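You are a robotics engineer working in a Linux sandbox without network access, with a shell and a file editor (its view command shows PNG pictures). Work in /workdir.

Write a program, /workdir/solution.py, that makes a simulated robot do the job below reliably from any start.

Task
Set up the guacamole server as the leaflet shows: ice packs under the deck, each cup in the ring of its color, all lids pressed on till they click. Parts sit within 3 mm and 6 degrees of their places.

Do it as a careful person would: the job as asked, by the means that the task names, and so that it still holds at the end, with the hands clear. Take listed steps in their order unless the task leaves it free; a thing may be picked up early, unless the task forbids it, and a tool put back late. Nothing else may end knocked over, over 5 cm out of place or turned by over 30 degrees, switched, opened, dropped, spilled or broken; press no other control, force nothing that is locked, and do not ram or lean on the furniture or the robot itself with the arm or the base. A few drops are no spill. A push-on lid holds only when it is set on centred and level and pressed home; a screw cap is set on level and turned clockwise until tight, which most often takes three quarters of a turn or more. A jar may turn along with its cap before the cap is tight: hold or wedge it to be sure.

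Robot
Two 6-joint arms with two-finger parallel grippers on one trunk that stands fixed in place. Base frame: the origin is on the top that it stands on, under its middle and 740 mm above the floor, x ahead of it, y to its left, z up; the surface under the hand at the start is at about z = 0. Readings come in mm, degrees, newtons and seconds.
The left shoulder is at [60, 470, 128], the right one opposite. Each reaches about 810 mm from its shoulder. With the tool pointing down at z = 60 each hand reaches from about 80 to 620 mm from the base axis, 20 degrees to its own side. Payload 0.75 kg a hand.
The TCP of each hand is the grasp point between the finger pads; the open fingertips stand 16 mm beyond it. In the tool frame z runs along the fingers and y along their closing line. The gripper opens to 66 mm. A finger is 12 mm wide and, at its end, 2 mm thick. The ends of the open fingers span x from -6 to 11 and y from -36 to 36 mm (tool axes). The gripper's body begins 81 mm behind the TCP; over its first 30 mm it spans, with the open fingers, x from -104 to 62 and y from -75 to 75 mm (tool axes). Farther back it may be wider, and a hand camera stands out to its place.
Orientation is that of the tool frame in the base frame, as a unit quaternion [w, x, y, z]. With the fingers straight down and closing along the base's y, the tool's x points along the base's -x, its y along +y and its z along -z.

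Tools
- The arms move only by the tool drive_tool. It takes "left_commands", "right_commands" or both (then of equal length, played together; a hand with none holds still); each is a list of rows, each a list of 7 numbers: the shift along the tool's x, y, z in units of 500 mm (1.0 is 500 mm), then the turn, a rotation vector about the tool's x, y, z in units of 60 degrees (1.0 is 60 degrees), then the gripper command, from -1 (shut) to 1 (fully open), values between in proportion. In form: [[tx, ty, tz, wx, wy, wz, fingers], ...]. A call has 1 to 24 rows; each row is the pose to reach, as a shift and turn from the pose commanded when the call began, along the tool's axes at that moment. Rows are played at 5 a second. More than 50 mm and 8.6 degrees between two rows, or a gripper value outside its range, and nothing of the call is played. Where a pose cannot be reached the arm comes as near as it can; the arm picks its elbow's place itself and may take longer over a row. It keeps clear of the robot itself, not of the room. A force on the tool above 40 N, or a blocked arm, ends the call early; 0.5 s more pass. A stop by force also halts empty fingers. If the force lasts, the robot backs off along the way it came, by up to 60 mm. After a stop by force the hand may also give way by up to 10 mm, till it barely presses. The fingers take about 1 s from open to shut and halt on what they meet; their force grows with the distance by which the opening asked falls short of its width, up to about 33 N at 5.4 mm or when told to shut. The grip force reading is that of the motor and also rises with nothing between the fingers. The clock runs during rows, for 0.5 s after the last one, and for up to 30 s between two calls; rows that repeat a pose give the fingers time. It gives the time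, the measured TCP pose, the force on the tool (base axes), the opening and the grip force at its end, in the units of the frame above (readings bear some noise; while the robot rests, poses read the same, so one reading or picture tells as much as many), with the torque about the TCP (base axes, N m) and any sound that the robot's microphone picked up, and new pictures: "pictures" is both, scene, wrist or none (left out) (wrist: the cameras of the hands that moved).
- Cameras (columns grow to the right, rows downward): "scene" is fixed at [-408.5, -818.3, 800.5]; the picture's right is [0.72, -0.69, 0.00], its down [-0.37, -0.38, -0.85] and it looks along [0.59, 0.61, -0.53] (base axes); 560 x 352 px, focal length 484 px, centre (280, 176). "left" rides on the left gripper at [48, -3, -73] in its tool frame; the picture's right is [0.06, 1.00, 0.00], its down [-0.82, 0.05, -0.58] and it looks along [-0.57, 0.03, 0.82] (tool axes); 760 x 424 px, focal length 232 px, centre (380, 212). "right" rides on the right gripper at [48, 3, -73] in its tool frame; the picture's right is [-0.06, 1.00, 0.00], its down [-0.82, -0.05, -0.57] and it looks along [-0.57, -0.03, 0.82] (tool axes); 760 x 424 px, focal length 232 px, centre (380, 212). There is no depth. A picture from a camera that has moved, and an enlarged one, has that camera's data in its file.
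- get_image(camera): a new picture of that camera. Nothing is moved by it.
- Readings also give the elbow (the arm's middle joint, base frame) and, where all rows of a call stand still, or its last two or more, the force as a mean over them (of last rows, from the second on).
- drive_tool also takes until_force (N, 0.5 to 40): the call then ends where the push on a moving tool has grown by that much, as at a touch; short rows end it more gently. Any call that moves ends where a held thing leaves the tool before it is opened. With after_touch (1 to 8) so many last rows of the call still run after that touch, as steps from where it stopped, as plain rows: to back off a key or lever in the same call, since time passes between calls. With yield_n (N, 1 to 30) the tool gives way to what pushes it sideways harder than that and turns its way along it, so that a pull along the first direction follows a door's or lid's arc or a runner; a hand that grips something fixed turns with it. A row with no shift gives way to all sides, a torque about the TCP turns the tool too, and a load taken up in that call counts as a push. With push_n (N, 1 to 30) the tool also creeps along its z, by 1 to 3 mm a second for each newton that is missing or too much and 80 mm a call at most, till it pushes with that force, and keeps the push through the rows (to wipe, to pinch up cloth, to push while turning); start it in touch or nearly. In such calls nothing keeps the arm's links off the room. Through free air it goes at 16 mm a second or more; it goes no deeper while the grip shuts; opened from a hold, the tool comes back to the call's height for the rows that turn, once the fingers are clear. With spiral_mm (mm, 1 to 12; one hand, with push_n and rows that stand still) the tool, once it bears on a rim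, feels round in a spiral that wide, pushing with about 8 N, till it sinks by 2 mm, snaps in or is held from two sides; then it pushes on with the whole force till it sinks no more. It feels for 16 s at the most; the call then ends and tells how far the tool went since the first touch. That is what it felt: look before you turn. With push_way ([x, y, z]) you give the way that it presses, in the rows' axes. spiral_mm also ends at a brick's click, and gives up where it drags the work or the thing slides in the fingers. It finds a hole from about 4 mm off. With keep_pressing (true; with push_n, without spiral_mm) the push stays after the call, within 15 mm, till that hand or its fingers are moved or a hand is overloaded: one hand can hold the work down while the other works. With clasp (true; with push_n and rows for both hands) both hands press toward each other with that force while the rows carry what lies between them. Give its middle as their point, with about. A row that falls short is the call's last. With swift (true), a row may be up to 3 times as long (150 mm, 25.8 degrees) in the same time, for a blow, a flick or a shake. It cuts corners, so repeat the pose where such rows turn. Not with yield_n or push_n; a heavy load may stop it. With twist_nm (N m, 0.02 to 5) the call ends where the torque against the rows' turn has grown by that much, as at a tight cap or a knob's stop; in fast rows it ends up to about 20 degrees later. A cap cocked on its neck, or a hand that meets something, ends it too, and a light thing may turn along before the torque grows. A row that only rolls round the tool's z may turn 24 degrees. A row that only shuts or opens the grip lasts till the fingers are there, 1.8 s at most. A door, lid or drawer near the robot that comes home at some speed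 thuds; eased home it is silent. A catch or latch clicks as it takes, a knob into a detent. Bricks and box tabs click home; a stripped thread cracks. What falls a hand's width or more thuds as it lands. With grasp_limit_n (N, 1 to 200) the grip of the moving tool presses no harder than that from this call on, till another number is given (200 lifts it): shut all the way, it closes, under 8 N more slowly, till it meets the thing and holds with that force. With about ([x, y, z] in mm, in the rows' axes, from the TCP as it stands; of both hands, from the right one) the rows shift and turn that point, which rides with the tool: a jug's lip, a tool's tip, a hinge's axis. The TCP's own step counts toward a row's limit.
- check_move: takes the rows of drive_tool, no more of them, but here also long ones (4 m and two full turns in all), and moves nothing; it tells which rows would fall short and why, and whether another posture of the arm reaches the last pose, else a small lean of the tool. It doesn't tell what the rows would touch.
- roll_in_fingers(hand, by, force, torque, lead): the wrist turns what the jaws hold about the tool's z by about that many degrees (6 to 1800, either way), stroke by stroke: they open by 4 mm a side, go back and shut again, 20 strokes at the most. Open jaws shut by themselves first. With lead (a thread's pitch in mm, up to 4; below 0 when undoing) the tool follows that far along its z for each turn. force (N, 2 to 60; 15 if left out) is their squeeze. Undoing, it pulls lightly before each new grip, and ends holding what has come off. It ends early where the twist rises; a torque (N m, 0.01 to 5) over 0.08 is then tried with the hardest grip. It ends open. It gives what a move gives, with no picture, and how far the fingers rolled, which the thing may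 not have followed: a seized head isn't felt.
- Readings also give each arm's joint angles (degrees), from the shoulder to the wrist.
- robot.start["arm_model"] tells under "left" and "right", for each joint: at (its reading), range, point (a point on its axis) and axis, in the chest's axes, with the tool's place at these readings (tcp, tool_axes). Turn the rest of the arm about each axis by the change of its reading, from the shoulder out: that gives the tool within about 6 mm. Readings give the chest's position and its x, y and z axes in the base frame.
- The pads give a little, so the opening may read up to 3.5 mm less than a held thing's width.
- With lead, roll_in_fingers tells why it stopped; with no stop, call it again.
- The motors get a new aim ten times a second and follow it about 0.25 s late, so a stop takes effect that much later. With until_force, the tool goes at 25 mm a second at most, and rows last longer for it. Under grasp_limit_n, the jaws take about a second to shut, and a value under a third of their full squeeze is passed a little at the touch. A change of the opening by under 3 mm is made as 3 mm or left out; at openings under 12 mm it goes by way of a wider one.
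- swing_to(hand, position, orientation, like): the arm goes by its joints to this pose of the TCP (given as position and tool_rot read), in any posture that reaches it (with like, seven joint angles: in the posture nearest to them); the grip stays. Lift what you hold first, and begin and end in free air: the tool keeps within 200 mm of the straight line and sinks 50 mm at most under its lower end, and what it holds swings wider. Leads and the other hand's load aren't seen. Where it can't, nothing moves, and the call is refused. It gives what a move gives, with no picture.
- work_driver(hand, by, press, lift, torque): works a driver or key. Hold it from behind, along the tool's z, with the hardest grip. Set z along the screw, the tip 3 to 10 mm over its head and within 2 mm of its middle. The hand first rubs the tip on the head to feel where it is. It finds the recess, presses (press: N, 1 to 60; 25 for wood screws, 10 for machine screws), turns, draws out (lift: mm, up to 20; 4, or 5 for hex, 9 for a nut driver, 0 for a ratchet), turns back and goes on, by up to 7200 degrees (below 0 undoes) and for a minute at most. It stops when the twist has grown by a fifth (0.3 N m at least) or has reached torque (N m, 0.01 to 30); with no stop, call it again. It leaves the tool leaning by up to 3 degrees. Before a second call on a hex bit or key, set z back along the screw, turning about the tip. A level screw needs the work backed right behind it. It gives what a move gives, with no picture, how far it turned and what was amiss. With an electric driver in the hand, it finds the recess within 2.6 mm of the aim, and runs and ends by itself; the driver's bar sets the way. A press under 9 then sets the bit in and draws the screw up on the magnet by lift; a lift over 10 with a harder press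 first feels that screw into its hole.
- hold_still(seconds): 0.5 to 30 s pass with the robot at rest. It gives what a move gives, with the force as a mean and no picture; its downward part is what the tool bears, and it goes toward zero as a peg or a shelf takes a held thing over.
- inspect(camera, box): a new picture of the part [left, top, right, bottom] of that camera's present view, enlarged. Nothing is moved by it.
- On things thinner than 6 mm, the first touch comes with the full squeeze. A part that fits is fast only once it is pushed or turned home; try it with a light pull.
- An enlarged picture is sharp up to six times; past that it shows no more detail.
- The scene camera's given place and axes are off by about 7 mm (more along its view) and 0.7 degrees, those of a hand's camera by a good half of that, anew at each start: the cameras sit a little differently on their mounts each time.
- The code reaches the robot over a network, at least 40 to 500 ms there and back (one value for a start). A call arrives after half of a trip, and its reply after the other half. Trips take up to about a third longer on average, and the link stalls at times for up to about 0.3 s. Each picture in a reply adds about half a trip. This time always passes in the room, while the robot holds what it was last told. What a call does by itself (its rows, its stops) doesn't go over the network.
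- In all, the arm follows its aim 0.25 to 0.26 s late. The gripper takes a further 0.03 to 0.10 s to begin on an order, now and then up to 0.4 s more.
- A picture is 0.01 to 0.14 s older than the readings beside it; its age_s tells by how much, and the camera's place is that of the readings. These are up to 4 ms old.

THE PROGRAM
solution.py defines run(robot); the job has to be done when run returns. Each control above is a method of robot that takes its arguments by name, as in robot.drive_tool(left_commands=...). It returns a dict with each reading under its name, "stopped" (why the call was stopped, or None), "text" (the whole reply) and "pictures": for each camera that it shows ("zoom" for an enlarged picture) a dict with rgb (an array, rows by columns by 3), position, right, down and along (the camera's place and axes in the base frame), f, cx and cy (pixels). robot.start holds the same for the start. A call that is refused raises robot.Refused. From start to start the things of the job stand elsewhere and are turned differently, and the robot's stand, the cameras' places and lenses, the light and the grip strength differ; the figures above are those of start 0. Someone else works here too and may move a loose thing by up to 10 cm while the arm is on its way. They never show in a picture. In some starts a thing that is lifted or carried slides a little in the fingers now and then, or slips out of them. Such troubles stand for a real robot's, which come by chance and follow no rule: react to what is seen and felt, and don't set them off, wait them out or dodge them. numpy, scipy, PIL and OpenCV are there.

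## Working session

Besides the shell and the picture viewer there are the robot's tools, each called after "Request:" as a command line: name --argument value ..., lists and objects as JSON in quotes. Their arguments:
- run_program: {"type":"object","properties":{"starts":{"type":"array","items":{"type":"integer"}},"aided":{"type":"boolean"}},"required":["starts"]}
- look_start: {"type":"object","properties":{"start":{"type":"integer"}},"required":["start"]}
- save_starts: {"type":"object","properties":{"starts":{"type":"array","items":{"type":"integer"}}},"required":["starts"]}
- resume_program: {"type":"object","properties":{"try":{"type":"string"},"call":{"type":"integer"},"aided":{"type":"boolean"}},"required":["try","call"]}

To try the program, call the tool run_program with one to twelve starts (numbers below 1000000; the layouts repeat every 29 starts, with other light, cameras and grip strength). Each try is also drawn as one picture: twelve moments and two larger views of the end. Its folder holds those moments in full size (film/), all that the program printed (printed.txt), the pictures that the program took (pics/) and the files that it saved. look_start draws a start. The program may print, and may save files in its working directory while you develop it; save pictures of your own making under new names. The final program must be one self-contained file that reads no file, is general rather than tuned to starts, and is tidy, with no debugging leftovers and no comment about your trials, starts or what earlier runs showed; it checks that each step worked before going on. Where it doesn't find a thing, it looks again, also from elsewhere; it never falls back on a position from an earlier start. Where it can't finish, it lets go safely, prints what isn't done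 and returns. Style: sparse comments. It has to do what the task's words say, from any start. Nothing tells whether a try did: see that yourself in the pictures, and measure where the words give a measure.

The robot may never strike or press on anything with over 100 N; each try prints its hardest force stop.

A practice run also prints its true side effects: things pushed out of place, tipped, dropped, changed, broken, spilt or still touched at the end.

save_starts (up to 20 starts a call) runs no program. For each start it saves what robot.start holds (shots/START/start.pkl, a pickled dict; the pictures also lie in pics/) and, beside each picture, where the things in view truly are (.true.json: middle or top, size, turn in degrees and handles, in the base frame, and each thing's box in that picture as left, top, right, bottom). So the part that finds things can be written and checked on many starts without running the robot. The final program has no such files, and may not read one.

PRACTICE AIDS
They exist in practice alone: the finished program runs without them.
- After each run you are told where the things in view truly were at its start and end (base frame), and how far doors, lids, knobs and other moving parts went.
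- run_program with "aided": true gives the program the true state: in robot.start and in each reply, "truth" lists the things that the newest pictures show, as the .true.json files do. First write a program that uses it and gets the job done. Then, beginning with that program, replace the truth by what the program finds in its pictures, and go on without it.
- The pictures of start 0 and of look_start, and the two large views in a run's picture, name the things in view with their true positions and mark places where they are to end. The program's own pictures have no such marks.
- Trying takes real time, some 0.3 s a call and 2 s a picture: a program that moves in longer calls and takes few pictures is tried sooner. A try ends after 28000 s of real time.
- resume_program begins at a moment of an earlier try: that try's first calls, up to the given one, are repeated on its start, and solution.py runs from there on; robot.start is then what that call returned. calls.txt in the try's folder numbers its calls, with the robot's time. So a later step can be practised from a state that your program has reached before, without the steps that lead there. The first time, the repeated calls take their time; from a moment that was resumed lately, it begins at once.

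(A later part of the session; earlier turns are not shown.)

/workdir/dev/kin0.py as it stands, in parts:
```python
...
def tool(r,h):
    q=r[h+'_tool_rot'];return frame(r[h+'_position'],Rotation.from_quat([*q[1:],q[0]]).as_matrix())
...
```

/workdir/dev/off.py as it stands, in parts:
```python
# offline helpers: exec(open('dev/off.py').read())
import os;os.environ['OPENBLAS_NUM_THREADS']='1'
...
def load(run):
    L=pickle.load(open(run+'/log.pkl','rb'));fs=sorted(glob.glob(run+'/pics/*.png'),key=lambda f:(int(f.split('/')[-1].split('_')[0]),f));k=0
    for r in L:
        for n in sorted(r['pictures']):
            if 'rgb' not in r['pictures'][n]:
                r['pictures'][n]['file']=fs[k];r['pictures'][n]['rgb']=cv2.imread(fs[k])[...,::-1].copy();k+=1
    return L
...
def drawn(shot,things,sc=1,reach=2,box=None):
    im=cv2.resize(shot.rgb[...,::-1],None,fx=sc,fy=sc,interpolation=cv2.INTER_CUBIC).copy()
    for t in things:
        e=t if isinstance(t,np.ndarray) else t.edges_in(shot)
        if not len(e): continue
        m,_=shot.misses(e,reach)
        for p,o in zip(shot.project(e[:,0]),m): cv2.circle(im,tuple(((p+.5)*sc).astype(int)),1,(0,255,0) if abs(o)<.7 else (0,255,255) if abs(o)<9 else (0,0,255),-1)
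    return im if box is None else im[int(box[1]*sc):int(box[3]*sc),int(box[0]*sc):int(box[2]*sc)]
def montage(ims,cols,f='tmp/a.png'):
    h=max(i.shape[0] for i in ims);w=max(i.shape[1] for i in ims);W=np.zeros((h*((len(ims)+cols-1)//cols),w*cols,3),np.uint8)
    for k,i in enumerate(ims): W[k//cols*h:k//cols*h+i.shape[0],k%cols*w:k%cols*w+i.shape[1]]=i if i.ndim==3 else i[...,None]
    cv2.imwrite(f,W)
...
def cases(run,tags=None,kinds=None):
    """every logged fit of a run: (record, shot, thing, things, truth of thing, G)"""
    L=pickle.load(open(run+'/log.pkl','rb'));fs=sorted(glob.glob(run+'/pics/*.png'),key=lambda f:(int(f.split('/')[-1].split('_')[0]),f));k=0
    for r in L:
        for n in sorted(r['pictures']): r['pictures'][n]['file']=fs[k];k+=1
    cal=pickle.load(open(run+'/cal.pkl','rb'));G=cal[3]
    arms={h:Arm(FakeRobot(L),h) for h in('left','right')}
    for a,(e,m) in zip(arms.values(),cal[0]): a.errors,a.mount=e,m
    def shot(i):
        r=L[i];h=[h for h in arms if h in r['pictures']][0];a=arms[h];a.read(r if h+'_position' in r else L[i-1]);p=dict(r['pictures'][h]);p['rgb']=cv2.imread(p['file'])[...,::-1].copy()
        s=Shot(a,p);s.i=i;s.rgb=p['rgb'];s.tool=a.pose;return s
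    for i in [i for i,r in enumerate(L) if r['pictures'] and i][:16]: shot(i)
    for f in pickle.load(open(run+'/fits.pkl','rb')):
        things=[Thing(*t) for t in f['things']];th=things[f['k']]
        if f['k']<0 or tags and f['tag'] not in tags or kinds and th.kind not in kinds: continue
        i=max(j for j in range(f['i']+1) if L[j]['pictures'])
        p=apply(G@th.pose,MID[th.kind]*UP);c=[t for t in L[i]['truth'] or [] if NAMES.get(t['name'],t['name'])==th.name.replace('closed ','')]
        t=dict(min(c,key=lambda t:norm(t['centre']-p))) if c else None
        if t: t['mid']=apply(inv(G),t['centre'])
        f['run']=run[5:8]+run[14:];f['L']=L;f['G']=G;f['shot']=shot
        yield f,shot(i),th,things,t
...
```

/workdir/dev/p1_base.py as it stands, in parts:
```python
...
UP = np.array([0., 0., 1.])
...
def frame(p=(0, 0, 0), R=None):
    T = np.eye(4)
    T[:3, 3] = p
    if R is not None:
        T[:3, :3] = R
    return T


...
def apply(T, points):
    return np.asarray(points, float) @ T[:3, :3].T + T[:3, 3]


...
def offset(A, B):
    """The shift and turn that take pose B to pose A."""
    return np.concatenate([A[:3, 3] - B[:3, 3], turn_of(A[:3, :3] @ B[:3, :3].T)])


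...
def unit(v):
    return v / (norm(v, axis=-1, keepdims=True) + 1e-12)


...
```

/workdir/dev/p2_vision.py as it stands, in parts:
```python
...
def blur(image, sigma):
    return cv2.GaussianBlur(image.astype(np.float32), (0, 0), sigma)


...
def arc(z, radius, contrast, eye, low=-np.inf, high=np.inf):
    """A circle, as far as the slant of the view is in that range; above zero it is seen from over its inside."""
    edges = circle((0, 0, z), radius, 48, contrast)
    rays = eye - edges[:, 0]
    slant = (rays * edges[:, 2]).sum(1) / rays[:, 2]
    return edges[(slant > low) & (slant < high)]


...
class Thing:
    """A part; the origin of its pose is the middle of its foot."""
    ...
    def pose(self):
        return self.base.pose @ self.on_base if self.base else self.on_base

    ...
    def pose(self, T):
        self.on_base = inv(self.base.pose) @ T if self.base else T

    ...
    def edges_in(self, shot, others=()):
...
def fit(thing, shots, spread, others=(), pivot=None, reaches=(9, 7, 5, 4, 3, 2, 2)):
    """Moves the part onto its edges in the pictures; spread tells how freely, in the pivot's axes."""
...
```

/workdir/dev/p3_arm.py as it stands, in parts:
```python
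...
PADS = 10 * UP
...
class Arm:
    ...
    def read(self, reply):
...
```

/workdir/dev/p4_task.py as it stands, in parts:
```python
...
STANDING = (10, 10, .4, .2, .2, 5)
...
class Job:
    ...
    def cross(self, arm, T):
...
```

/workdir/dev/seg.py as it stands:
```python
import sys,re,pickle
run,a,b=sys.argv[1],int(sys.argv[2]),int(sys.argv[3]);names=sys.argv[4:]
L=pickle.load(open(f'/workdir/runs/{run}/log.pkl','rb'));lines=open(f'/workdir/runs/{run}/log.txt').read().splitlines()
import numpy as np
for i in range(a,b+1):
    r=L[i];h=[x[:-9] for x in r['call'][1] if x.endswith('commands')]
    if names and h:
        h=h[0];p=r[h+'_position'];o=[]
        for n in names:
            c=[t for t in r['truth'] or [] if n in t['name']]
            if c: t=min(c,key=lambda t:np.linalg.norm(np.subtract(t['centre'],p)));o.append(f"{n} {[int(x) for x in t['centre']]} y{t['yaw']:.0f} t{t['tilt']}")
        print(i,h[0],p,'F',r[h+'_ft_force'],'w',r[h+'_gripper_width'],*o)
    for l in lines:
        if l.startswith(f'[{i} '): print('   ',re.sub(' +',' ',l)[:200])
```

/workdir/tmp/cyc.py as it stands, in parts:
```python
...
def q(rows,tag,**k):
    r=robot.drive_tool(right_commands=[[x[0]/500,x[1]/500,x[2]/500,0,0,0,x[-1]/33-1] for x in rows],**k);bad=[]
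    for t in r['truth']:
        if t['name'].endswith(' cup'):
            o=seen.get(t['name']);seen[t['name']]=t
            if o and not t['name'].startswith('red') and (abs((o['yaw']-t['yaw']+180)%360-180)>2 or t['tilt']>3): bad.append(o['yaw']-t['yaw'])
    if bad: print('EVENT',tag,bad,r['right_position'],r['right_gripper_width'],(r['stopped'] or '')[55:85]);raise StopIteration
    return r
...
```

View /workdir/tmp/a.png

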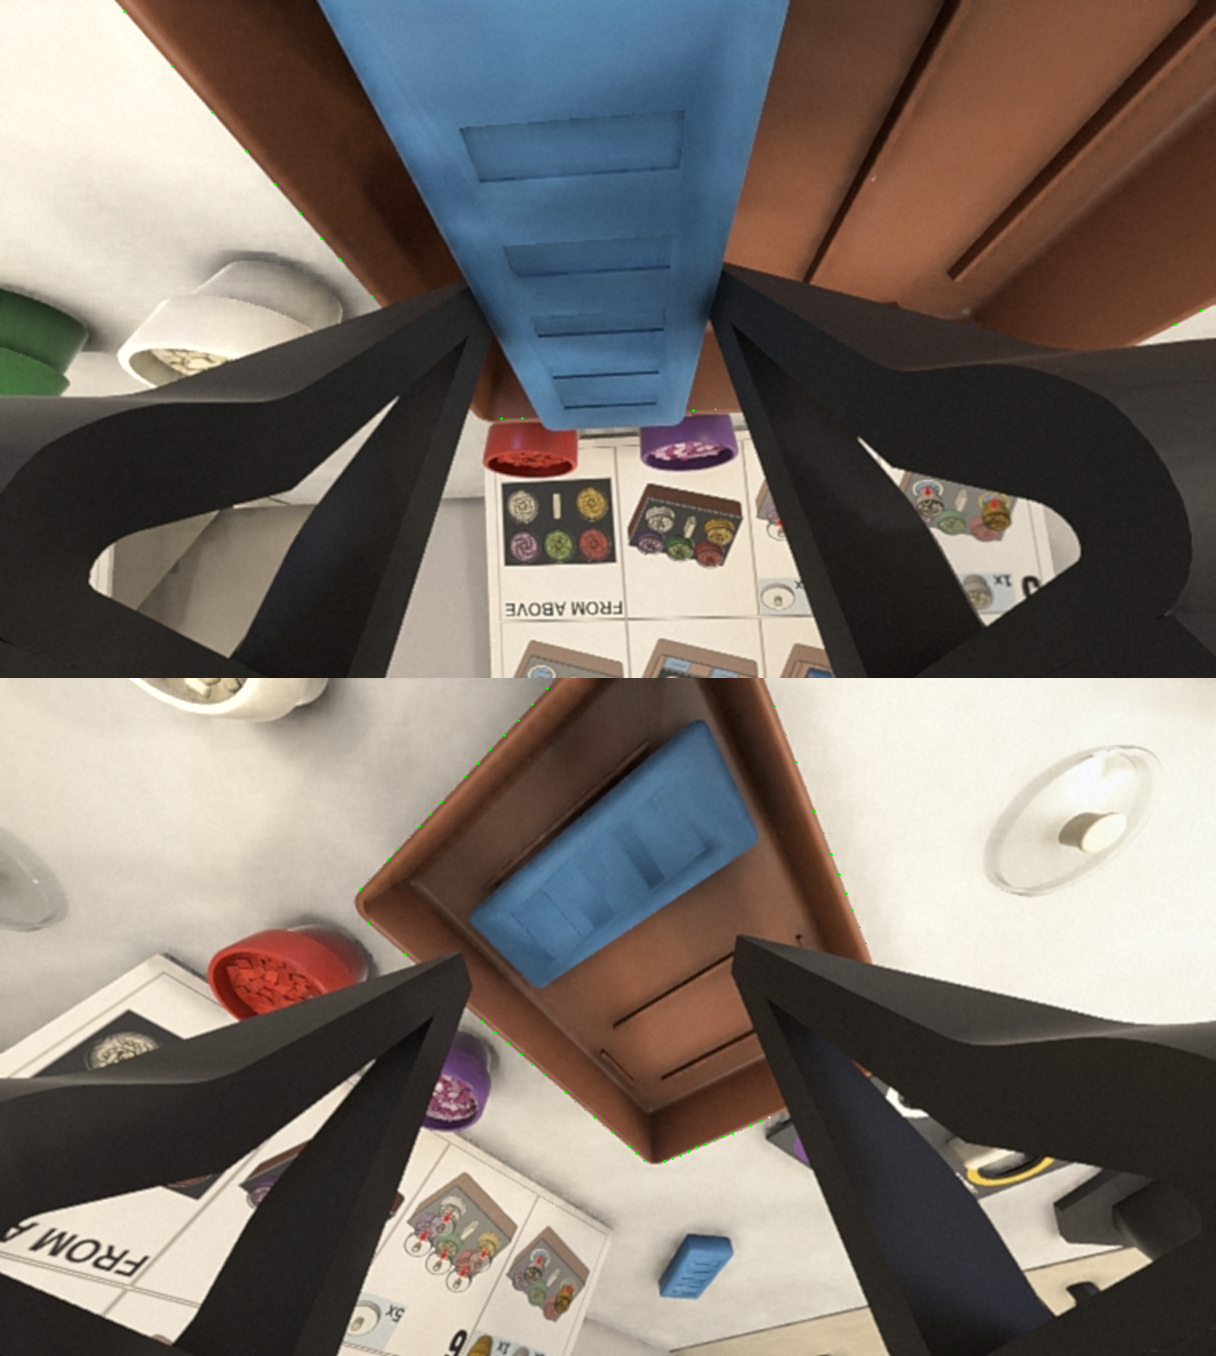

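```bash
cd /workdir && cat > tmp/u2.py <<'E'
exec(open('dev/off.py').read())
res={'tub':[], 'deck':[]}
for run in sorted(glob.glob('runs/03[4-9]_*')+glob.glob('runs/04*')):
    if not os.path.exists(run+'/cal.pkl') or not os.path.exists(run+'/fits.pkl'): continue
    last=None
    try:
      for f,s,th,things,t in cases(run,('locate','in hand')):
        if f['tag']=='in hand':
            last=(f['i'],th,t);continue
        if not last or last[0]!=f['i'] or t is None or last[2] is None or f['share']<.6: continue
        eh=apply(last[1].pose,MID[last[1].kind]*UP)-last[2]['mid']
        out=[]
        out.append((apply(th.pose,MID[th.kind]*UP)-t['mid']-eh)[:2])
        if norm(offset(th.pose,f['before']))>8: continue
        out.append((apply(f['before'],MID[th.kind]*UP)-t['mid']-eh)[:2])
        for sp in [(1.5,1.5,1,.3,.3,.5),(2.5,2.5,1,.3,.3,1)]:
            th.pose=f['before'];sh=fit(th,[s],sp,things,frame(s.pose[:3,3]))
            out.append((apply(th.pose,MID[th.kind]*UP)-t['mid']-eh)[:2])
        res[th.kind].append((f['run'],f['i'],last[1].kind,norm(out,axis=1),sh))
    except Exception as e: print(run,repr(e))
pickle.dump(res,open('tmp/u2.pkl','wb'))
for k in res:
    for h in('pack','deck','cup','lid'):
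        v=np.array([r[3] for r in res[k] if r[2]==h])
        if len(v):
            print(k,h,len(v),'rms',np.sqrt((v**2).mean(0)),'max',v.max(0))
            for r in res[k]:
                if r[2]==h and r[3][[0,2]].max()>2.2: print('    ',r)
E
time python tmp/u2.py
```

```text
runs/035_start35 KeyError('left')
runs/036_start35 KeyError('left')
runs/038_start35 KeyError('left')
tub pack 43 rms [16.61 16.31 16.51 16.62] max [35.29 35.5  35.32 36.64]
     ('04018', 64, 'pack', array([2.31, 0.6 , 1.34, 1.8 ]), 0.5384615384615384)
     ('04154', 89, 'pack', array([2.37, 1.76, 1.91, 2.2 ]), 1.0)
     ('04156', 145, 'pack', array([32.51, 30.97, 31.54, 31.92]), 0.13333333333333333)
     ('04156', 161, 'pack', array([33.54, 32.36, 33.38, 33.46]), 0.14285714285714285)
     ('04156', 177, 'pack', array([33.58, 33.47, 33.62, 33.6 ]), 0.14285714285714285)
     ('04156', 193, 'pack', array([34.82, 34.33, 34.77, 34.8 ]), 0.15384615384615385)
     ('04156', 209, 'pack', array([34.42, 34.52, 34.46, 34.45]), 0.14285714285714285)
     ('04156', 251, 'pack', array([34.03, 32.85, 34.04, 34.06]), 0.23529411764705882)
     ('04156', 267, 'pack', array([34.44, 34.09, 34.42, 34.43]), 0.125)
     ('04156', 283, 'pack', array([34.62, 34.62, 34.58, 34.59]), 0.125)
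     ('04156', 299, 'pack', array([35.08, 34.61, 35.04, 35.06]), 0.2)
     ('04156', 315, 'pack', array([35.29, 35.5 , 35.32, 36.64]), 0.21428571428571427)
     ('04255', 88, 'pack', array([3.77, 1.06, 2.5 , 3.22]), 1.0)
     ('04255', 115, 'pack', array([4.52, 1.11, 2.77, 3.79]), 1.0)
     ('04255', 153, 'pack', array([4.11, 0.54, 2.57, 3.25]), 0.8461538461538461)
     ('04255', 179, 'pack', array([2.61, 1.37, 2.15, 2.35]), 0.7142857142857143)
     ('04255', 206, 'pack', array([3.15, 2.  , 2.39, 2.69]), 1.0)
     ('04255', 257, 'pack', array([3.14, 1.42, 2.28, 2.73]), 1.0)
     ('04255', 284, 'pack', array([3.06, 1.01, 2.18, 2.65]), 0.875)
     ('04255', 311, 'pack', array([3.48, 1.16, 2.57, 2.91]), 0.9285714285714286)
tub deck 12 rms [0.97 0.73 0.93 0.97] max [1.86 1.13 1.76 1.82]
deck cup 60 rms [0.86 1.14 0.87 0.87] max [1.82 3.39 1.83 1.83]
deck lid 66 rms [1.18 1.38 1.19 1.19] max [2.56 3.36 2.58 2.58]
     ('04255', 684, 'lid', array([2.25, 2.18, 2.25, 2.25]), 1.0)
     ('04255', 711, 'lid', array([2.53, 3.14, 2.57, 2.56]), 1.0)
     ('04255', 738, 'lid', array([2.45, 3.15, 2.48, 2.47]), 1.0)
     ('04255', 765, 'lid', array([2.56, 3.36, 2.58, 2.58]), 1.0)
real	0m35.866s
user	0m34.664s
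sys	0m0.858s
```

```bash
cd /workdir; grep -E "in hand|locate|plan|down|gripped" runs/042_start55/log.txt | sed 's/^\[//' | awk '$1+0>345' | sed 's/  */ /g' | cut -c1-150 | awk '$1+0<730 || $1+0>830' | head -130
```

```text
346 691s] TRUE in hand pack [ 0.6 -0.4 13.7] tilt 3 [315.0, -107.0, 52.0] w 51.5
347 692s] in hand pack 0.98 [-1.2 -0.5 0.4 1.4 -0.6 0.5] err [ 0.6 -0.6 0.4] tilt 3 2.4
350 701s] in hand pack 1.0 [ 0.2 0. -0. 0.2 -0.1 -0. ] err [0.8 0.3 0.4] tilt 1 0.4
350 701s] locate tub 1.0 [-0.3 -0. 0. 0. -0. 0.2] err [-0.4 -0.5 0.5] tilt 0 0.6
355 708s] down pack [-0.1 0. -0.1 0.4 0.1 -0.2] F [ 0.3 -2. 8.6]
361 720s] locate tub 1.0 [ 0.2 -0.3 -0.2 -0.1 0.1 -0.2] err [-0.2 -0.8 0.3] tilt 0 0.5
361 720s] plan pack [516.19 312.3 ] direct 6.48 best 6.48 left 10.0 False
364 728s] locate pack 1.0 [-0.4 -0.3 0.4 0.1 -0.1 0.2] err [-0. 1.1 0.4] tilt 0 0.2
371 738s] gripped pack 51.5 [-0.83 0.1 -1.09 0.22 0.19 0.02]
372 740s] TRUE in hand pack [ 0.7 -0.5 14.1] tilt 1 [512.0, 313.0, 40.0] w 51.5
373 740s] in hand pack 1.0 [-1.2 0. 0.4 0.2 0.1 0.1] err [ 0.1 1.4 -0. ] tilt 1 0.6
375 746s] in hand pack 1.0 [ 0.3 0.1 -0.2 -0. -0.3 -0.1] err [ 0.1 0.6 -0.9] tilt 3 2.9
375 746s] locate tub 0.79 [-0.4 1.1 0. -0. 0. -0.2] err [-0.6 0.4 0.4] tilt 0 0.5
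380 753s] down pack [ 1.1 -0.9 -0.4 0. -0.3 -0.1] F [-2.1 4.5 9.4]
385 762s] locate tub 0.88 [-0. 0.4 -0.3 0.2 0.1 0.2] err [-0.6 0.6 0.1] tilt 0 0.4
385 762s] plan deck [238.28 235.69] direct 6.59 best 6.59 left 10.0 False
387 767s] locate deck 1.0 [-0.1 -0.6 -0.5 -0.1 -0.1 -0. ] err [-0.6 -0.1 -1. ] tilt 0 0.2
394 778s] gripped deck 11.3 [-0.16 0.34 -0.49 0.28 -0.04 -0.35]
395 780s] TRUE in hand deck [-16.8 -0.4 17.4] tilt 0 [235.0, 237.0, 51.0] w 11.3
396 780s] in hand deck 0.9 [ 0.1 0.1 -0.2 0.3 -0. -0.3] err [-0.4 0.3 -0.4] tilt 0 0.3
398 785s] in hand deck 0.94 [-0. -0. 0. -0.1 -0.1 0. ] err [-0.4 0.5 -0.3] tilt 3 3.0
398 785s] locate tub 0.67 [-0.4 -0.7 -0. 0. 0.1 0. ] err [-0.9 -0.1 0. ] tilt 0 0.3
403 792s] down deck [-0. -0.3 -0.3 -0.1 0.4 0. ] F [-2. 6.1 8.6]
408 801s] plan purple cup [472.61 -70.83] direct 8.97 best 8.97 right 10.0 False
411 809s] locate purple cup 0.93 [ 0.9 -0.2 -0.2 0. -0. -0. ] err [ 1.1 0. -0.2] tilt 0 0.0
418 820s] gripped purple cup 55.8 [ 0.25 -0.16 -0.27 -0.02 0.24 0.09]
419 822s] TRUE in hand purple cup [ 4.8 0.4 24.8] tilt 3 [466.0, -73.0, 71.0] w 55.8
420 823s] in hand purple cup 0.98 [ 0.8 -0.2 -1.7 0.2 0.5 -0. ] err [ 0.3 -0.7 1.3] tilt 3 2.5
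422 826s] in hand purple cup 0.78 [-0.9 -0.3 0.6 0.2 -0.8 -0. ] err [0.9 0.6 0.6] tilt 1 0.7
422 826s] locate deck 1.0 [ 0.4 -1. 0.4 -0.1 -0.1 -0.1] err [ 0.7 -0.3 -0.2] tilt 0 0.2
428 836s] down purple cup [ 0.3 -0. 0.3 0.1 -0. 0. ] F [ 1. 1.1 11.4]
433 844s] locate deck 0.96 [-0.3 0.2 0.1 -0. -0.1 0.1] err [ 0.4 -0.1 -0.1] tilt 0 0.2
433 844s] plan red cup [ 473.77 -166.29] direct 9.45 best 9.45 right 10.0 False
435 848s] locate red cup 0.95 [ 0.8 -0.3 0.2 0. 0. -0. ] err [ 1.3 -0.5 0.2] tilt 0 0.0
442 859s] gripped red cup 55.4 [ 0.1 -0.19 -2.05 0.01 -0.12 -0.13]
443 861s] TRUE in hand red cup [ 4.8 -0.1 22.6] tilt 0 [472.0, -166.0, 78.0] w 55.4
444 862s] in hand red cup 0.76 [ 0.7 0.3 -1. -0.6 1.2 0.1] err [-0.3 -0.3 1.1] tilt 0 1.4
446 866s] in hand red cup 0.89 [-0.4 -0.4 -0.5 0.4 -0.6 -0.1] err [ 0.6 0. -0.1] tilt 6 5.5
446 866s] locate deck 1.0 [-0.2 -0.1 -0.5 -0.2 0.1 -0.2] err [ 0.2 -0.2 -0.5] tilt 0 0.3
452 876s] down red cup [-0.1 1.2 0.6 0.3 0.3 -0. ] F [ -6. -11.5 5.7]
457 884s] locate deck 1.0 [-0. 0.2 -0.1 0.1 0.1 0.5] err [ 0.2 -0. -0.6] tilt 0 0.2
457 884s] plan green cup [ 356.99 -381.6 ] direct 8.79 best 8.79 right 0.0 False
459 888s] locate green cup 0.99 [ 1.9 1.2 0.8 0.1 -0.1 -0. ] err [1.7 0.5 0.8] tilt 0 0.2
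466 899s] gripped green cup 55.8 [-0.66 -1.24 -0.78 -0.4 -0.16 0.08]
467 901s] TRUE in hand green cup [ 1.4 0.5 23.5] tilt 0 [357.0, -379.0, 79.0] w 55.8
468 902s] in hand green cup 1.0 [ 1.3 -0. -1.7 -0.1 0.6 0. ] err [ 0.8 -0.2 2.1] tilt 0 0.4
470 907s] in hand green cup 0.89 [ 0.7 0.1 -0.4 -0.2 0.7 0. ] err [0.4 0. 0.8] tilt 3 1.5
470 907s] locate deck 1.0 [ 0.4 0.6 0.1 0.1 -0.1 -0.2] err [ 0.6 0.5 -0.5] tilt 0 0.2
476 917s] down green cup [ 1. -0.8 1. 0.1 -0. 0. ] F [ 1.2 1. 12.4]
481 924s] locate deck 0.97 [-0.2 -0.2 0.1 0. 0. 0. ] err [ 0.3 -0.7 -0.5] tilt 0 0.2
481 924s] plan white cup [ 359.72 -251.09] direct 7.3 best 7.3 right 0.0 False
483 928s] locate white cup 0.8 [ 0.7 0.3 0.5 -0. 0.1 0. ] err [1.2 0.2 0.5] tilt 0 0.1
490 939s] gripped white cup 55.4 [-0.87 -0.11 -1.78 -0.07 0.27 -0.06]
491 941s] TRUE in hand white cup [ 1.5 0. 22.4] tilt 0 [357.0, -250.0, 79.0] w 55.4
492 942s] in hand white cup 0.94 [ 0.8 -0.1 -1.6 0. 0.8 -0. ] err [ 0.4 -0.8 2. ] tilt 0 1.2
494 945s] in hand white cup 0.88 [ 0.2 0.1 -0.5 -0.3 0.1 0. ] err [-0.4 -0.6 1.5] tilt 1 0.2
494 945s] locate deck 0.96 [ 0.3 0. 0. -0. 0.1 -0.1] err [ 0.6 -0.6 -0.5] tilt 0 0.1
500 954s] down white cup [0.6 0. 1.2 0.3 0. 0.1] F [ 2.3 2.9 16.2]
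505 962s] locate deck 0.96 [-0.3 -0.1 0.1 -0. 0.1 0.1] err [ 0.4 -0.7 -0.3] tilt 0 0.2
505 962s] plan yellow cup [ 500.96 -426.17] direct 7.67 best 7.67 right 10.0 False
507 966s] locate yellow cup 0.8 [ 1.8 -0.7 1.4 -0. 0. 0. ] err [ 1.8 -0.8 1.4] tilt 0 0.0
514 977s] gripped yellow cup 56.2 [-0.08 0.71 0.38 0.14 -0.11 0.41]
515 979s] TRUE in hand yellow cup [ 6.1 0.4 26.6] tilt 1 [500.0, -425.0, 74.0] w 56.2
516 980s] in hand yellow cup 1.0 [ 0.5 -0.1 -2.3 0.2 0.5 -0. ] err [ 1.2 -0.2 3.7] tilt 1 0.8
518 986s] in hand yellow cup 0.85 [-0.2 -0.2 0.1 0.1 -0.2 -0. ] err [ 0.6 0.2 -0. ] tilt 0 0.4
518 986s] locate deck 1.0 [-0. 0.1 -0.4 0. 0.1 0. ] err [ 0.4 -0.6 -0.7] tilt 0 0.2
524 995s] down yellow cup [ 0.5 0.3 0.6 0.1 0.1 -0.4] F [ 0.1 0.4 10. ]
529 1003s] locate deck 0.98 [ 0.2 0.3 -0.2 -0. -0. 0.1] err [ 0.6 -0.3 -0.9] tilt 0 0.2
531 1005s] locate deck 0.98 [-0.3 -0.5 0. 0. 0. 0. ] err [ 0.3 -0.8 -0.9] tilt 0 0.2
531 1005s] plan lid [129.88 18.74] direct 5.55 best 5.55 left 0.0 False
534 1014s] locate lid 0.85 [-0.1 -0.4 -0.1 0. -0. 0. ] err [-0.8 0.1 -0.6] tilt 0 0.0
541 1025s] gripped lid 14.0 [ 1.69 0.47 0.12 0.2 -0.35 -0.01]
542 1027s] TRUE in hand lid [ 1.8 -0.1 16.9] tilt 0 [129.0, 20.0, 44.0] w 14.0
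543 1028s] in hand lid 0.8 [-0.8 0.1 0.2 0. 0.1 0. ] err [-0.2 0.1 -0.6] tilt 0 0.6
545 1032s] in hand lid 0.71 [-0.3 0.4 0.2 0. 0.2 0. ] err [ 1.1 -0.3 -0.6] tilt 1 0.3
545 1032s] locate deck 1.0 [ 0.1 1.2 0.2 0. -0. -0.2] err [ 0.4 0.4 -0.7] tilt 0 0.1
550 1039s] down lid [-0.3 0. 0.1 0.1 0.1 0. ] F [-3.6 9.9 3.9]
562 1054s] locate deck 0.98 [ 0.3 -0.1 -0. 0.1 -0. 0.1] err [ 0.6 0.3 -0.7] tilt 0 0.0
564 1057s] locate deck 0.95 [-0.3 0.4 -0.2 0. -0.1 0. ] err [ 0.3 0.7 -0.9] tilt 0 0.1
564 1057s] plan lid [ 92.79 -105.23] direct 5.82 best 5.82 right 10.0 False
567 1066s] locate lid 0.74 [ 0.1 -0.2 -0.4 -0.1 0. 0. ] err [-0.5 0.2 -0.9] tilt 0 0.1
574 1076s] gripped lid 14.4 [ 0.58 -0.94 -0.71 0.22 -0.1 -0.12]
575 1078s] TRUE in hand lid [ 2.3 0.4 17.8] tilt 0 [91.0, -104.0, 46.0] w 14.4
576 1079s] in hand lid 0.95 [-0.2 -0.1 0.2 0. 0.1 -0. ] err [-0.4 0. -0.7] tilt 0 0.3
578 1084s] in hand lid 0.76 [ 0.4 -0. -0.4 0. -0.1 -0. ] err [0.5 0.3 0.8] tilt 4 4.1
578 1084s] locate deck 1.0 [ 0.3 -1.2 0.1 -0. -0.1 -0.1] err [ 0.6 -0.5 -0.8] tilt 0 0.1
583 1091s] down lid [ 0.1 0.6 0.8 0.3 -0.2 -0. ] F [2. 4.4 7. ]
598 1112s] locate deck 0.95 [-0.2 -0.2 -0.3 -0.1 0. 0.1] err [ 0.4 -0.7 -1.1] tilt 0 0.1
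600 1114s] locate deck 0.93 [-0. 0.2 0.2 -0. -0. -0.1] err [ 0.4 -0.5 -0.9] tilt 0 0.2
600 1114s] plan lid [ 204.39 -289.85] direct 4.23 best 4.23 right 0.0 False
602 1118s] locate lid 0.98 [ 1.1 0.9 -0.3 -0. 0. -0. ] err [ 0.4 0.8 -0.8] tilt 0 0.0
609 1128s] gripped lid 14.4 [ 1.02 0.11 0.12 0.14 -0.31 -0.15]
610 1130s] TRUE in hand lid [ 2.9 0.2 17.1] tilt 0 [204.0, -289.0, 47.0] w 14.4
611 1131s] in hand lid 0.72 [-0.3 -0.1 -0.7 0. 0. -0. ] err [0.9 0.5 0.4] tilt 0 0.1
613 1136s] in hand lid 0.78 [ 0. -0.1 0. -0. 0.2 -0. ] err [0.4 0.5 0.1] tilt 4 3.6
613 1136s] locate deck 0.93 [ 0. 0.1 0.3 0. -0. 0.1] err [ 0.4 -0.3 -0.6] tilt 0 0.2
618 1143s] down lid [ 1.4 1.1 0.6 0.4 -0.2 -0.2] F [1.4 1.3 3.1]
631 1161s] locate deck 0.83 [-0.1 -0.2 -0.1 -0. -0. 0. ] err [ 0.3 -0.6 -0.7] tilt 0 0.2
633 1164s] locate deck 0.95 [ 0.1 0.1 0.3 -0. 0.1 -0.1] err [ 0.4 -0.5 -0.4] tilt 0 0.1
633 1164s] plan lid [ 248.14 -409.43] direct 5.2 best 5.2 right 10.0 False
635 1168s] locate lid 1.0 [ 2.1 1.7 -0.2 -0. 0. 0. ] err [ 1.2 0.1 -0.7] tilt 0 0.0
642 1178s] gripped lid 14.4 [ 0.66 -0.66 0.11 -0.02 -0.05 0.34]
643 1180s] TRUE in hand lid [ 1.5 1.4 18.7] tilt 0 [247.0, -407.0, 46.0] w 14.4
644 1181s] in hand lid 1.0 [ 0.8 -0.2 -0.8 -0. -0. -0. ] err [ 0.9 -0.5 1.2] tilt 0 0.3
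646 1186s] in hand lid 0.96 [-0.4 -0.1 0.5 0. 0. 0. ] err [ 0.2 0.1 -0.6] tilt 0 0.2
646 1186s] locate deck 1.0 [ 0.1 -0.2 0.3 0.1 0. 0.1] err [ 0.5 -0.7 -0.2] tilt 0 0.1
651 1193s] down lid [ 0.2 -0.5 -0.9 0.2 0. -0.3] F [-0.5 -1.7 5.7]
666 1214s] locate deck 0.96 [-0.1 0.1 -0. -0. 0. -0.1] err [ 0.4 -0.6 -0.2] tilt 0 0.1
668 1216s] locate deck 0.96 [ 0.2 0.1 -0.2 -0. -0. 0. ] err [ 0.6 -0.6 -0.4] tilt 0 0.1
668 1216s] plan lid [ 563.86 -303.2 ] direct 6.77 best 6.77 right 10.0 False
671 1223s] locate lid 1.0 [-1.1 0.2 0.2 -0. -0. -0. ] err [ 0.6 -0.8 -0.3] tilt 0 0.0
679 1235s] gripped lid 14.0 [ 0.84 -2.1 -1.61 -0.28 -0.17 0.37]
680 1237s] TRUE in hand lid [ 1.7 -1.2 21.2] tilt 0 [560.0, -301.0, 42.0] w 14.0
681 1238s] in hand lid 0.75 [ 1.4 0.3 -2.2 0. -0.1 0. ] err [1.3 1.3 5.9] tilt 0 0.2
684 1245s] in hand lid 0.9 [ 0.7 0.2 -0.8 0. -0. 0. ] err [-1.6 -0.9 4.8] tilt 1 0.2
684 1245s] locate deck 1.0 [ 0.1 -0.1 0.2 0. -0. 0. ] err [ 0.7 -0.7 -0.2] tilt 0 0.2
689 1252s] down lid [-0.3 0.1 4.6 0.7 -0. -0.4] F [ 2.7 4.1 15.4]
708 1286s] locate deck 0.92 [ 0.4 1. -0.9 -0.1 -0.1 0.2] err [ 0. 0.3 -1. ] tilt 0 0.3
711 1294s] in hand lid 0.9 [ 0.5 -0.3 -1.1 0. -0. -0. ] err [-2.3 -1.8 6. ] tilt 1 0.3
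711 1294s] locate deck 1.0 [-0.2 -0.7 0.8 0.1 0.1 -0. ] err [-0.1 -0.4 -0.3] tilt 0 0.2
716 1301s] down lid [-0.4 -0.4 5.8 0.6 0. 0. ] F [-4.7 -5.6 13.3]
843 1534s] locate deck 0.87 [ 0.6 1.1 -0.4 -0. -0.1 0. ] err [ 0.1 0.2 -1.1] tilt 0 0.4
862 1575s] locate lid 0.96 [ 4.3 0.8 1.7 -0. -0. 0. ] err [ 1.2 -0.2 1.2] tilt 0 0.0
864 1579s] locate deck 0.96 [-0. -0.7 0.6 0. 0.1 -0.1] err [ 0.1 -0.5 -0.5] tilt 0 0.3
864 1579s] plan lid [ 394.27 -369.16] direct 4.24 best 4.24 right 0.0 False
866 1583s] locate lid 0.96 [ 0.5 0.1 -0.2 -0. 0. -0. ] err [ 1.7 -0. 1. ] tilt 0 0.1
873 1594s] gripped lid 14.4 [ 0.17 -0.09 -0.13 0.34 -0.02 0.04]
874 1596s] TRUE in hand lid [ 3.2 0.3 18.6] tilt 0 [392.0, -368.0, 46.0] w 14.4
875 1596s] in hand lid 0.94 [ 0.6 -0.1 -0.4 0. -0.1 -0. ] err [ 1.2 -0.1 1.8] tilt 0 0.4
877 1601s] in hand lid 0.91 [-0.3 -0.2 0.4 -0. 0.2 -0. ] err [ 0.6 0.7 -0.2] tilt 1 0.3
```

```bash
cd /workdir && python dev/seg.py 042_start55 671 690 lid | cut -c1-170; rm -f tmp/a.png; cat > tmp/u3.py <<'E'
exec(open('dev/off.py').read())
ims=[]
for f,s,th,things,t in cases('runs/042_start55',('in hand',),('lid',)):
    if f['i'] in (611,644,681,684,711,875):
        ims.append(drawn(s,[th.edges_in(s)],4,box=(320,130,440,250)))
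montage(ims,3)
E
python tmp/u3.py
```

```text
671 r [560.9, -308.0, 75.8] F [1.2, 0.2, 3.9] w 40.2 lid [561, -301, 11] y-109 t0
    [671 1223s] locate lid 1.0 [-1.1 0.2 0.2 -0. -0. -0. ] err [ 0.6 -0.8 -0.3] tilt 0 0.0
    [671 1223s] route right 0.0 [ 563.47 -306.14 71.81] [ 563.94 -306.25 75.71] 
672 r [559.9, -306.1, 66.2] F [-13.6, -3.7, -1.2] w 40.2 lid [561, -301, 11] y-109 t0
673 r [560.8, -306.1, 51.1] F [1.7, 0.6, 3.2] w 40.2 lid [561, -301, 11] y-109 t0
    [673 1226s] miss 27 [0.16 1.07 0.39 0.17 0.18 0.08] [1.7 0.6 3.2]
674 r [560.9, -305.2, 39.8] F [0.3, 0.6, 4.1] w 40.2 lid [561, -301, 11] y-109 t0
    [674 1228s] miss 15 [ 0.04 0.2 -0.31 -0.04 -0.05 -0.33] [0.3 0.6 4.1]
675 r [560.8, -305.2, 27.5] F [0.8, -0.9, 3.1] w 40.2 lid [561, -301, 11] y-109 t0
    [675 1229s] miss 5 [ 0.09 0.29 2. 0.07 -0.12 -0.32] [ 0.8 -0.9 3.1]
676 r [561.0, -305.4, 25.6] F [2.3, 1.1, 3.6] w 40.2 lid [561, -301, 11] y-109 t0
    [676 1230s] miss 2.5 [-0.15 0.5 1.39 -0.01 -0.08 0.11] [2.3 1.1 3.6]
677 r [561.1, -305.3, 25.3] F [4.7, 0.0, 7.3] w 39.8 lid [561, -301, 11] y-109 t0
    [677 1231s] miss 0 [-0.26 0.39 -0.82 -0.1 -0.01 0.12] [4.7 0. 7.3]
    [677 1231s] touch -0.82
678 r [561.3, -306.2, 26.2] F [-3.2, -0.2, -5.1] w 40.2 lid [561, -301, 11] y-109 t0
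679 r [561.7, -307.0, 26.7] F [3.0, 0.7, -0.3] w 14.0 lid [561, -302, 11] y-109 t0
    [679 1235s] gripped lid 14.0 [ 0.84 -2.1 -1.61 -0.28 -0.17 0.37]
680 r [561.2, -306.0, 58.3] F [2.5, 0.6, -5.6] w 14.0 lid [560, -301, 42] y-110 t0
    [680 1237s] TRUE in hand lid [ 1.7 -1.2 21.2] tilt 0 [560.0, -301.0, 42.0] w 14.0
681 r [561.3, -306.1, 58.7] F [4.4, 2.1, -5.1] w 14.0 lid [560, -301, 43] y-110 t0
    [681 1238s] in hand lid 0.75 [ 1.4 0.3 -2.2 0. -0.1 0. ] err [1.3 1.3 5.9] tilt 0 0.2
    [681 1238s] route right 3.88 [ 368.02 -120.32 131.92] [ 465.87 -213.44 155. ] 
682 r [401.1, -153.9, 150.6] F [-7.7, -6.8, -4.0] w 14.0 lid [397, -154, 134] y-11 t1
683 r [368.0, -123.6, 129.9] F [1.3, 1.0, 3.2] w 14.0 lid [363, -125, 114] y9 t1
684 r [367.9, -123.7, 129.4] F [0.8, 1.5, 3.5] w 14.0 lid [363, -125, 114] y9 t1
    [684 1245s] in hand lid 0.9 [ 0.7 0.2 -0.8 0. -0. 0. ] err [-1.6 -0.9 4.8] tilt 1 0.2
    [684 1245s] locate deck 1.0 [ 0.1 -0.1 0.2 0. -0. 0. ] err [ 0.7 -0.7 -0.2] tilt 0 0.2
685 r [368.4, -123.1, 114.9] F [0.1, 1.5, 3.7] w 14.0 lid [364, -124, 99] y9 t1
    [685 1247s] miss 26 [ 0.04 1.66 0.79 0.12 -0.28 -0.15] [0.1 1.5 3.7]
686 r [369.2, -122.2, 107.7] F [1.5, 0.5, 4.1] w 14.0 lid [365, -123, 92] y9 t1
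    [686 1248s] miss 18 [-0.79 0.64 -0.02 -0.13 -0.25 -0.12] [1.5 0.5 4.1]
687 r [368.9, -122.4, 101.6] F [1.5, 0.8, 3.7] w 14.0 lid [364, -123, 86] y9 t1
    [687 1249s] miss 12 [-0.49 0.83 0.08 -0.13 -0.25 -0.11] [1.5 0.8 3.7]
688 r [368.0, -121.5, 94.3] F [2.6, 2.5, 14.1] w 14.0 lid [363, -122, 79] y9 t0
689 r [368.0, -121.4, 94.2] F [2.7, 4.1, 15.4] w 14.0 lid [363, -122, 79] y9 t0
    [689 1252s] down lid [-0.3 0.1 4.6 0.7 -0. -0.4] F [ 2.7 4.1 15.4]
    [689 1252s] rub [ 0.32 -0.47 -4.5 ] [ 2.7 4.1 15.4] 
690 r [368.0, -121.4, 94.2] F [1.8, 2.7, 16.5] w 14.0 lid [363, -122, 79] y9 t0
    [690 1253s] rub [ 0.32 -0.47 -4.5 ] [ 1.8 2.7 16.5] ODD
```

View /workdir/tmp/a.png

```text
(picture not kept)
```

```bash
cd /workdir && cat > tmp/u4.py <<'E'
exec(open('dev/off.py').read())
chains=[]
for run in sorted(glob.glob('runs/02[5-9]_*')+glob.glob('runs/03*')+glob.glob('runs/04*')):
    if not os.path.exists(run+'/cal.pkl') or not os.path.exists(run+'/fits.pkl'): continue
    last=-99
    try:
      for f,s,th,things,t in cases(run,('in hand',),('lid',)):
        if t is None or t['tilt']>12: continue
        if f['i']-last>6 and f['L'][f['i']-3][s.arm.hand+'_gripper_width']>30: chains.append([])
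        elif f['i']-last>6: continue
        last=f['i'];s.arm.robot=None;s.arm.reply=None
        chains[-1].append((f['run'],f['i'],s,f['before'],t['mid']))
    except Exception as e: print(run,repr(e))
chains=[c for c in chains if len(c)==2]
for c in chains:
    for r in c: del r[2].image
pickle.dump(chains,open('tmp/u4.pkl','wb'));print(len(chains))
E
time python tmp/u4.py
cat > tmp/u5.py <<'E'
exec(open('dev/off.py').read())
chains=pickle.load(open('tmp/u4.pkl','rb'))
for c in chains:
    for r in c: r[2].image=blur(r[2].rgb,.7)
Z=(0,0,0)
V={'now':lambda z,eye:np.vstack([arc(z+20.4,8.05,Z,eye),arc(z+9,7,Z,eye,high=-0.35)]),
 'foot':lambda z,eye:np.vstack([arc(z+20.4,8.05,Z,eye),arc(z+9,7,Z,eye,high=-0.12)]),
 'sil':lambda z,eye:np.vstack([arc(z+20.4,8.05,Z,eye,low=-.1),arc(z+9,7,Z,eye,high=-0.1)]),
 'far':lambda z,eye:arc(z+20.4,8.05,Z,eye,low=-.1)}
for name,v in V.items():
  knob_outline=v
  for sz in(1,.5,.2):
    E=[];S=[]
    for c in chains:
        on=inv(c[0][2].tool)@c[0][3]
        for run,i,s,_,mid in c:
            th=Thing('lid',s.tool@on);sh=fit(th,[s],(3,.7,sz,.3,.3,.3),pivot=s.tool@frame(PADS),reaches=(18,13,9,6,4,3,2,2))
            if sh>.35: on=inv(s.tool)@th.pose
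        e=apply(s.tool@on,10.5*UP)-mid;h=unit(s.tool[:2,0]);E.append([e[:2]@h,np.cross(np.append(h,0),e)[2],e[2]]);S.append(sh)
    E=np.array(E);print(name,sz,'mean',E.mean(0),'sd',E.std(0),'max',abs(E).max(0),'n>2.5',(abs(E)>2.5).sum(0),'share',np.percentile(S,[0,5,50]))
E
time python tmp/u5.py
```

```text
runs/026_start35 KeyError('left')
runs/035_start35 KeyError('left')
runs/036_start35 KeyError('left')
runs/038_start35 KeyError('left')
121
now 1 mean [-0.19 -0.15  0.09] sd [0.79 0.51 0.78] max [2.1  1.45 4.77] n>2.5 [0 0 1] share [0.13 0.58 0.79]
now 0.5 mean [-0.42 -0.13 -0.18] sd [0.86 0.52 0.82] max [2.03 1.44 2.45] n>2.5 [0 0 0] share [0.27 0.59 0.79]
now 0.2 mean [-0.6  -0.11 -0.35] sd [1.   0.53 1.07] max [2.63 1.43 2.74] n>2.5 [2 0 1] share [0.38 0.55 0.78]
foot 1 mean [-0.18 -0.15  0.11] sd [0.75 0.5  0.63] max [2.08 1.45 2.46] n>2.5 [0 0 0] share [0.59 0.65 0.79]
foot 0.5 mean [-0.38 -0.13 -0.13] sd [0.82 0.5  0.75] max [2.03 1.44 2.15] n>2.5 [0 0 0] share [0.54 0.66 0.79]
foot 0.2 mean [-0.58 -0.12 -0.34] sd [0.97 0.52 1.05] max [2.64 1.47 2.71] n>2.5 [2 0 1] share [0.5  0.62 0.78]
sil 1 mean [-0.19 -0.11  0.19] sd [1.08 0.54 1.19] max [4.21 1.47 6.14] n>2.5 [6 0 6] share [0.32 0.59 0.93]
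sil 0.5 mean [-0.36 -0.14  0.  ] sd [0.99 0.52 0.82] max [4.22 2.19 2.61] n>2.5 [5 0 1] share [0.23 0.61 0.92]
sil 0.2 mean [-0.54 -0.14 -0.33] sd [1.05 0.56 1.06] max [4.23 2.06 2.69] n>2.5 [2 0 2] share [0.23 0.55 0.9 ]
far 1 mean [-0.78 -0.14 -0.35] sd [1.18 0.74 1.07] max [3.34 3.5  2.74] n>2.5 [10  3  1] share [0.18 0.5  0.93]
far 0.5 mean [-0.8  -0.14 -0.37] sd [1.22 0.74 1.11] max [3.37 3.53 2.87] n>2.5 [12  3  2] share [0.19 0.53 0.93]
far 0.2 mean [-0.81 -0.13 -0.37] sd [1.23 0.74 1.13] max [3.38 3.54 2.9 ] n>2.5 [12  3  2] share [0.19 0.53 0.93]
real	0m17.471s
user	0m14.866s
sys	0m2.125s

real	0m17.814s
user	0m17.284s
sys	0m0.415s
```

```bash
cd /workdir && python - <<'E'
import pickle,numpy as np
np.set_printoptions(precision=2,suppress=True)
res=pickle.load(open('tmp/u2.pkl','rb'))
v=np.array([r[3] for r in res['tub'] if r[2]=='pack' and r[0] not in('04156','04255')]);print(len(v),np.sqrt((v**2).mean(0)),v.max(0))
E
cat > tmp/u6.py <<'E'
exec(open('dev/off.py').read())
Z=(0,0,0)
V={'now':lambda z,eye:np.vstack([arc(z+20.4,8.05,Z,eye),arc(z+9,7,Z,eye,high=-0.35)]),
 'foot':lambda z,eye:np.vstack([arc(z+20.4,8.05,Z,eye),arc(z+9,7,Z,eye,high=-norm(eye)/800)])}
E={k:[] for k in V}
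for run in sorted(glob.glob('runs/03*')+glob.glob('runs/04*')):
    if not os.path.exists(run+'/cal.pkl') or not os.path.exists(run+'/fits.pkl'): continue
    try:
      for f,s,th,things,t in cases(run,('locate',),('lid',)):
        if t is None or f['share']<.6 or norm(s.pose[:3,3]-th.pose[:3,3])>190: continue
        for k,v in V.items():
            knob_outline=v;th.pose=f['before'];sh=fit(th,[s],STANDING,things,frame(th.pose[:3,3]))
            e=apply(th.pose,10.5*UP)-t['mid'];h=unit(s.tool[:2,0]);E[k].append([e[:2]@h,np.cross(np.append(h,0),e)[2],e[2],sh])
    except Exception as e: print(run,repr(e))
for k,e in E.items(): e=np.array(e);print(k,len(e),e.mean(0),e.std(0),abs(e).max(0),e[:,3].min())
E
time python tmp/u6.py
```

```text
23 [1.15 0.97 0.93 1.06] [2.37 1.76 1.91 2.2 ]
runs/035_start35 KeyError('left')
runs/036_start35 KeyError('left')
runs/038_start35 KeyError('left')
now 63 [-0.52  0.17 -0.62  0.94] [0.8  0.64 0.24 0.07] [2.09 1.42 0.96 1.  ] 0.7377049180327869
foot 63 [-0.55  0.18 -0.64  0.91] [0.79 0.64 0.24 0.07] [2.24 1.45 0.91 1.  ] 0.6818181818181818
real	0m9.303s
user	0m8.649s
sys	0m0.459s
```

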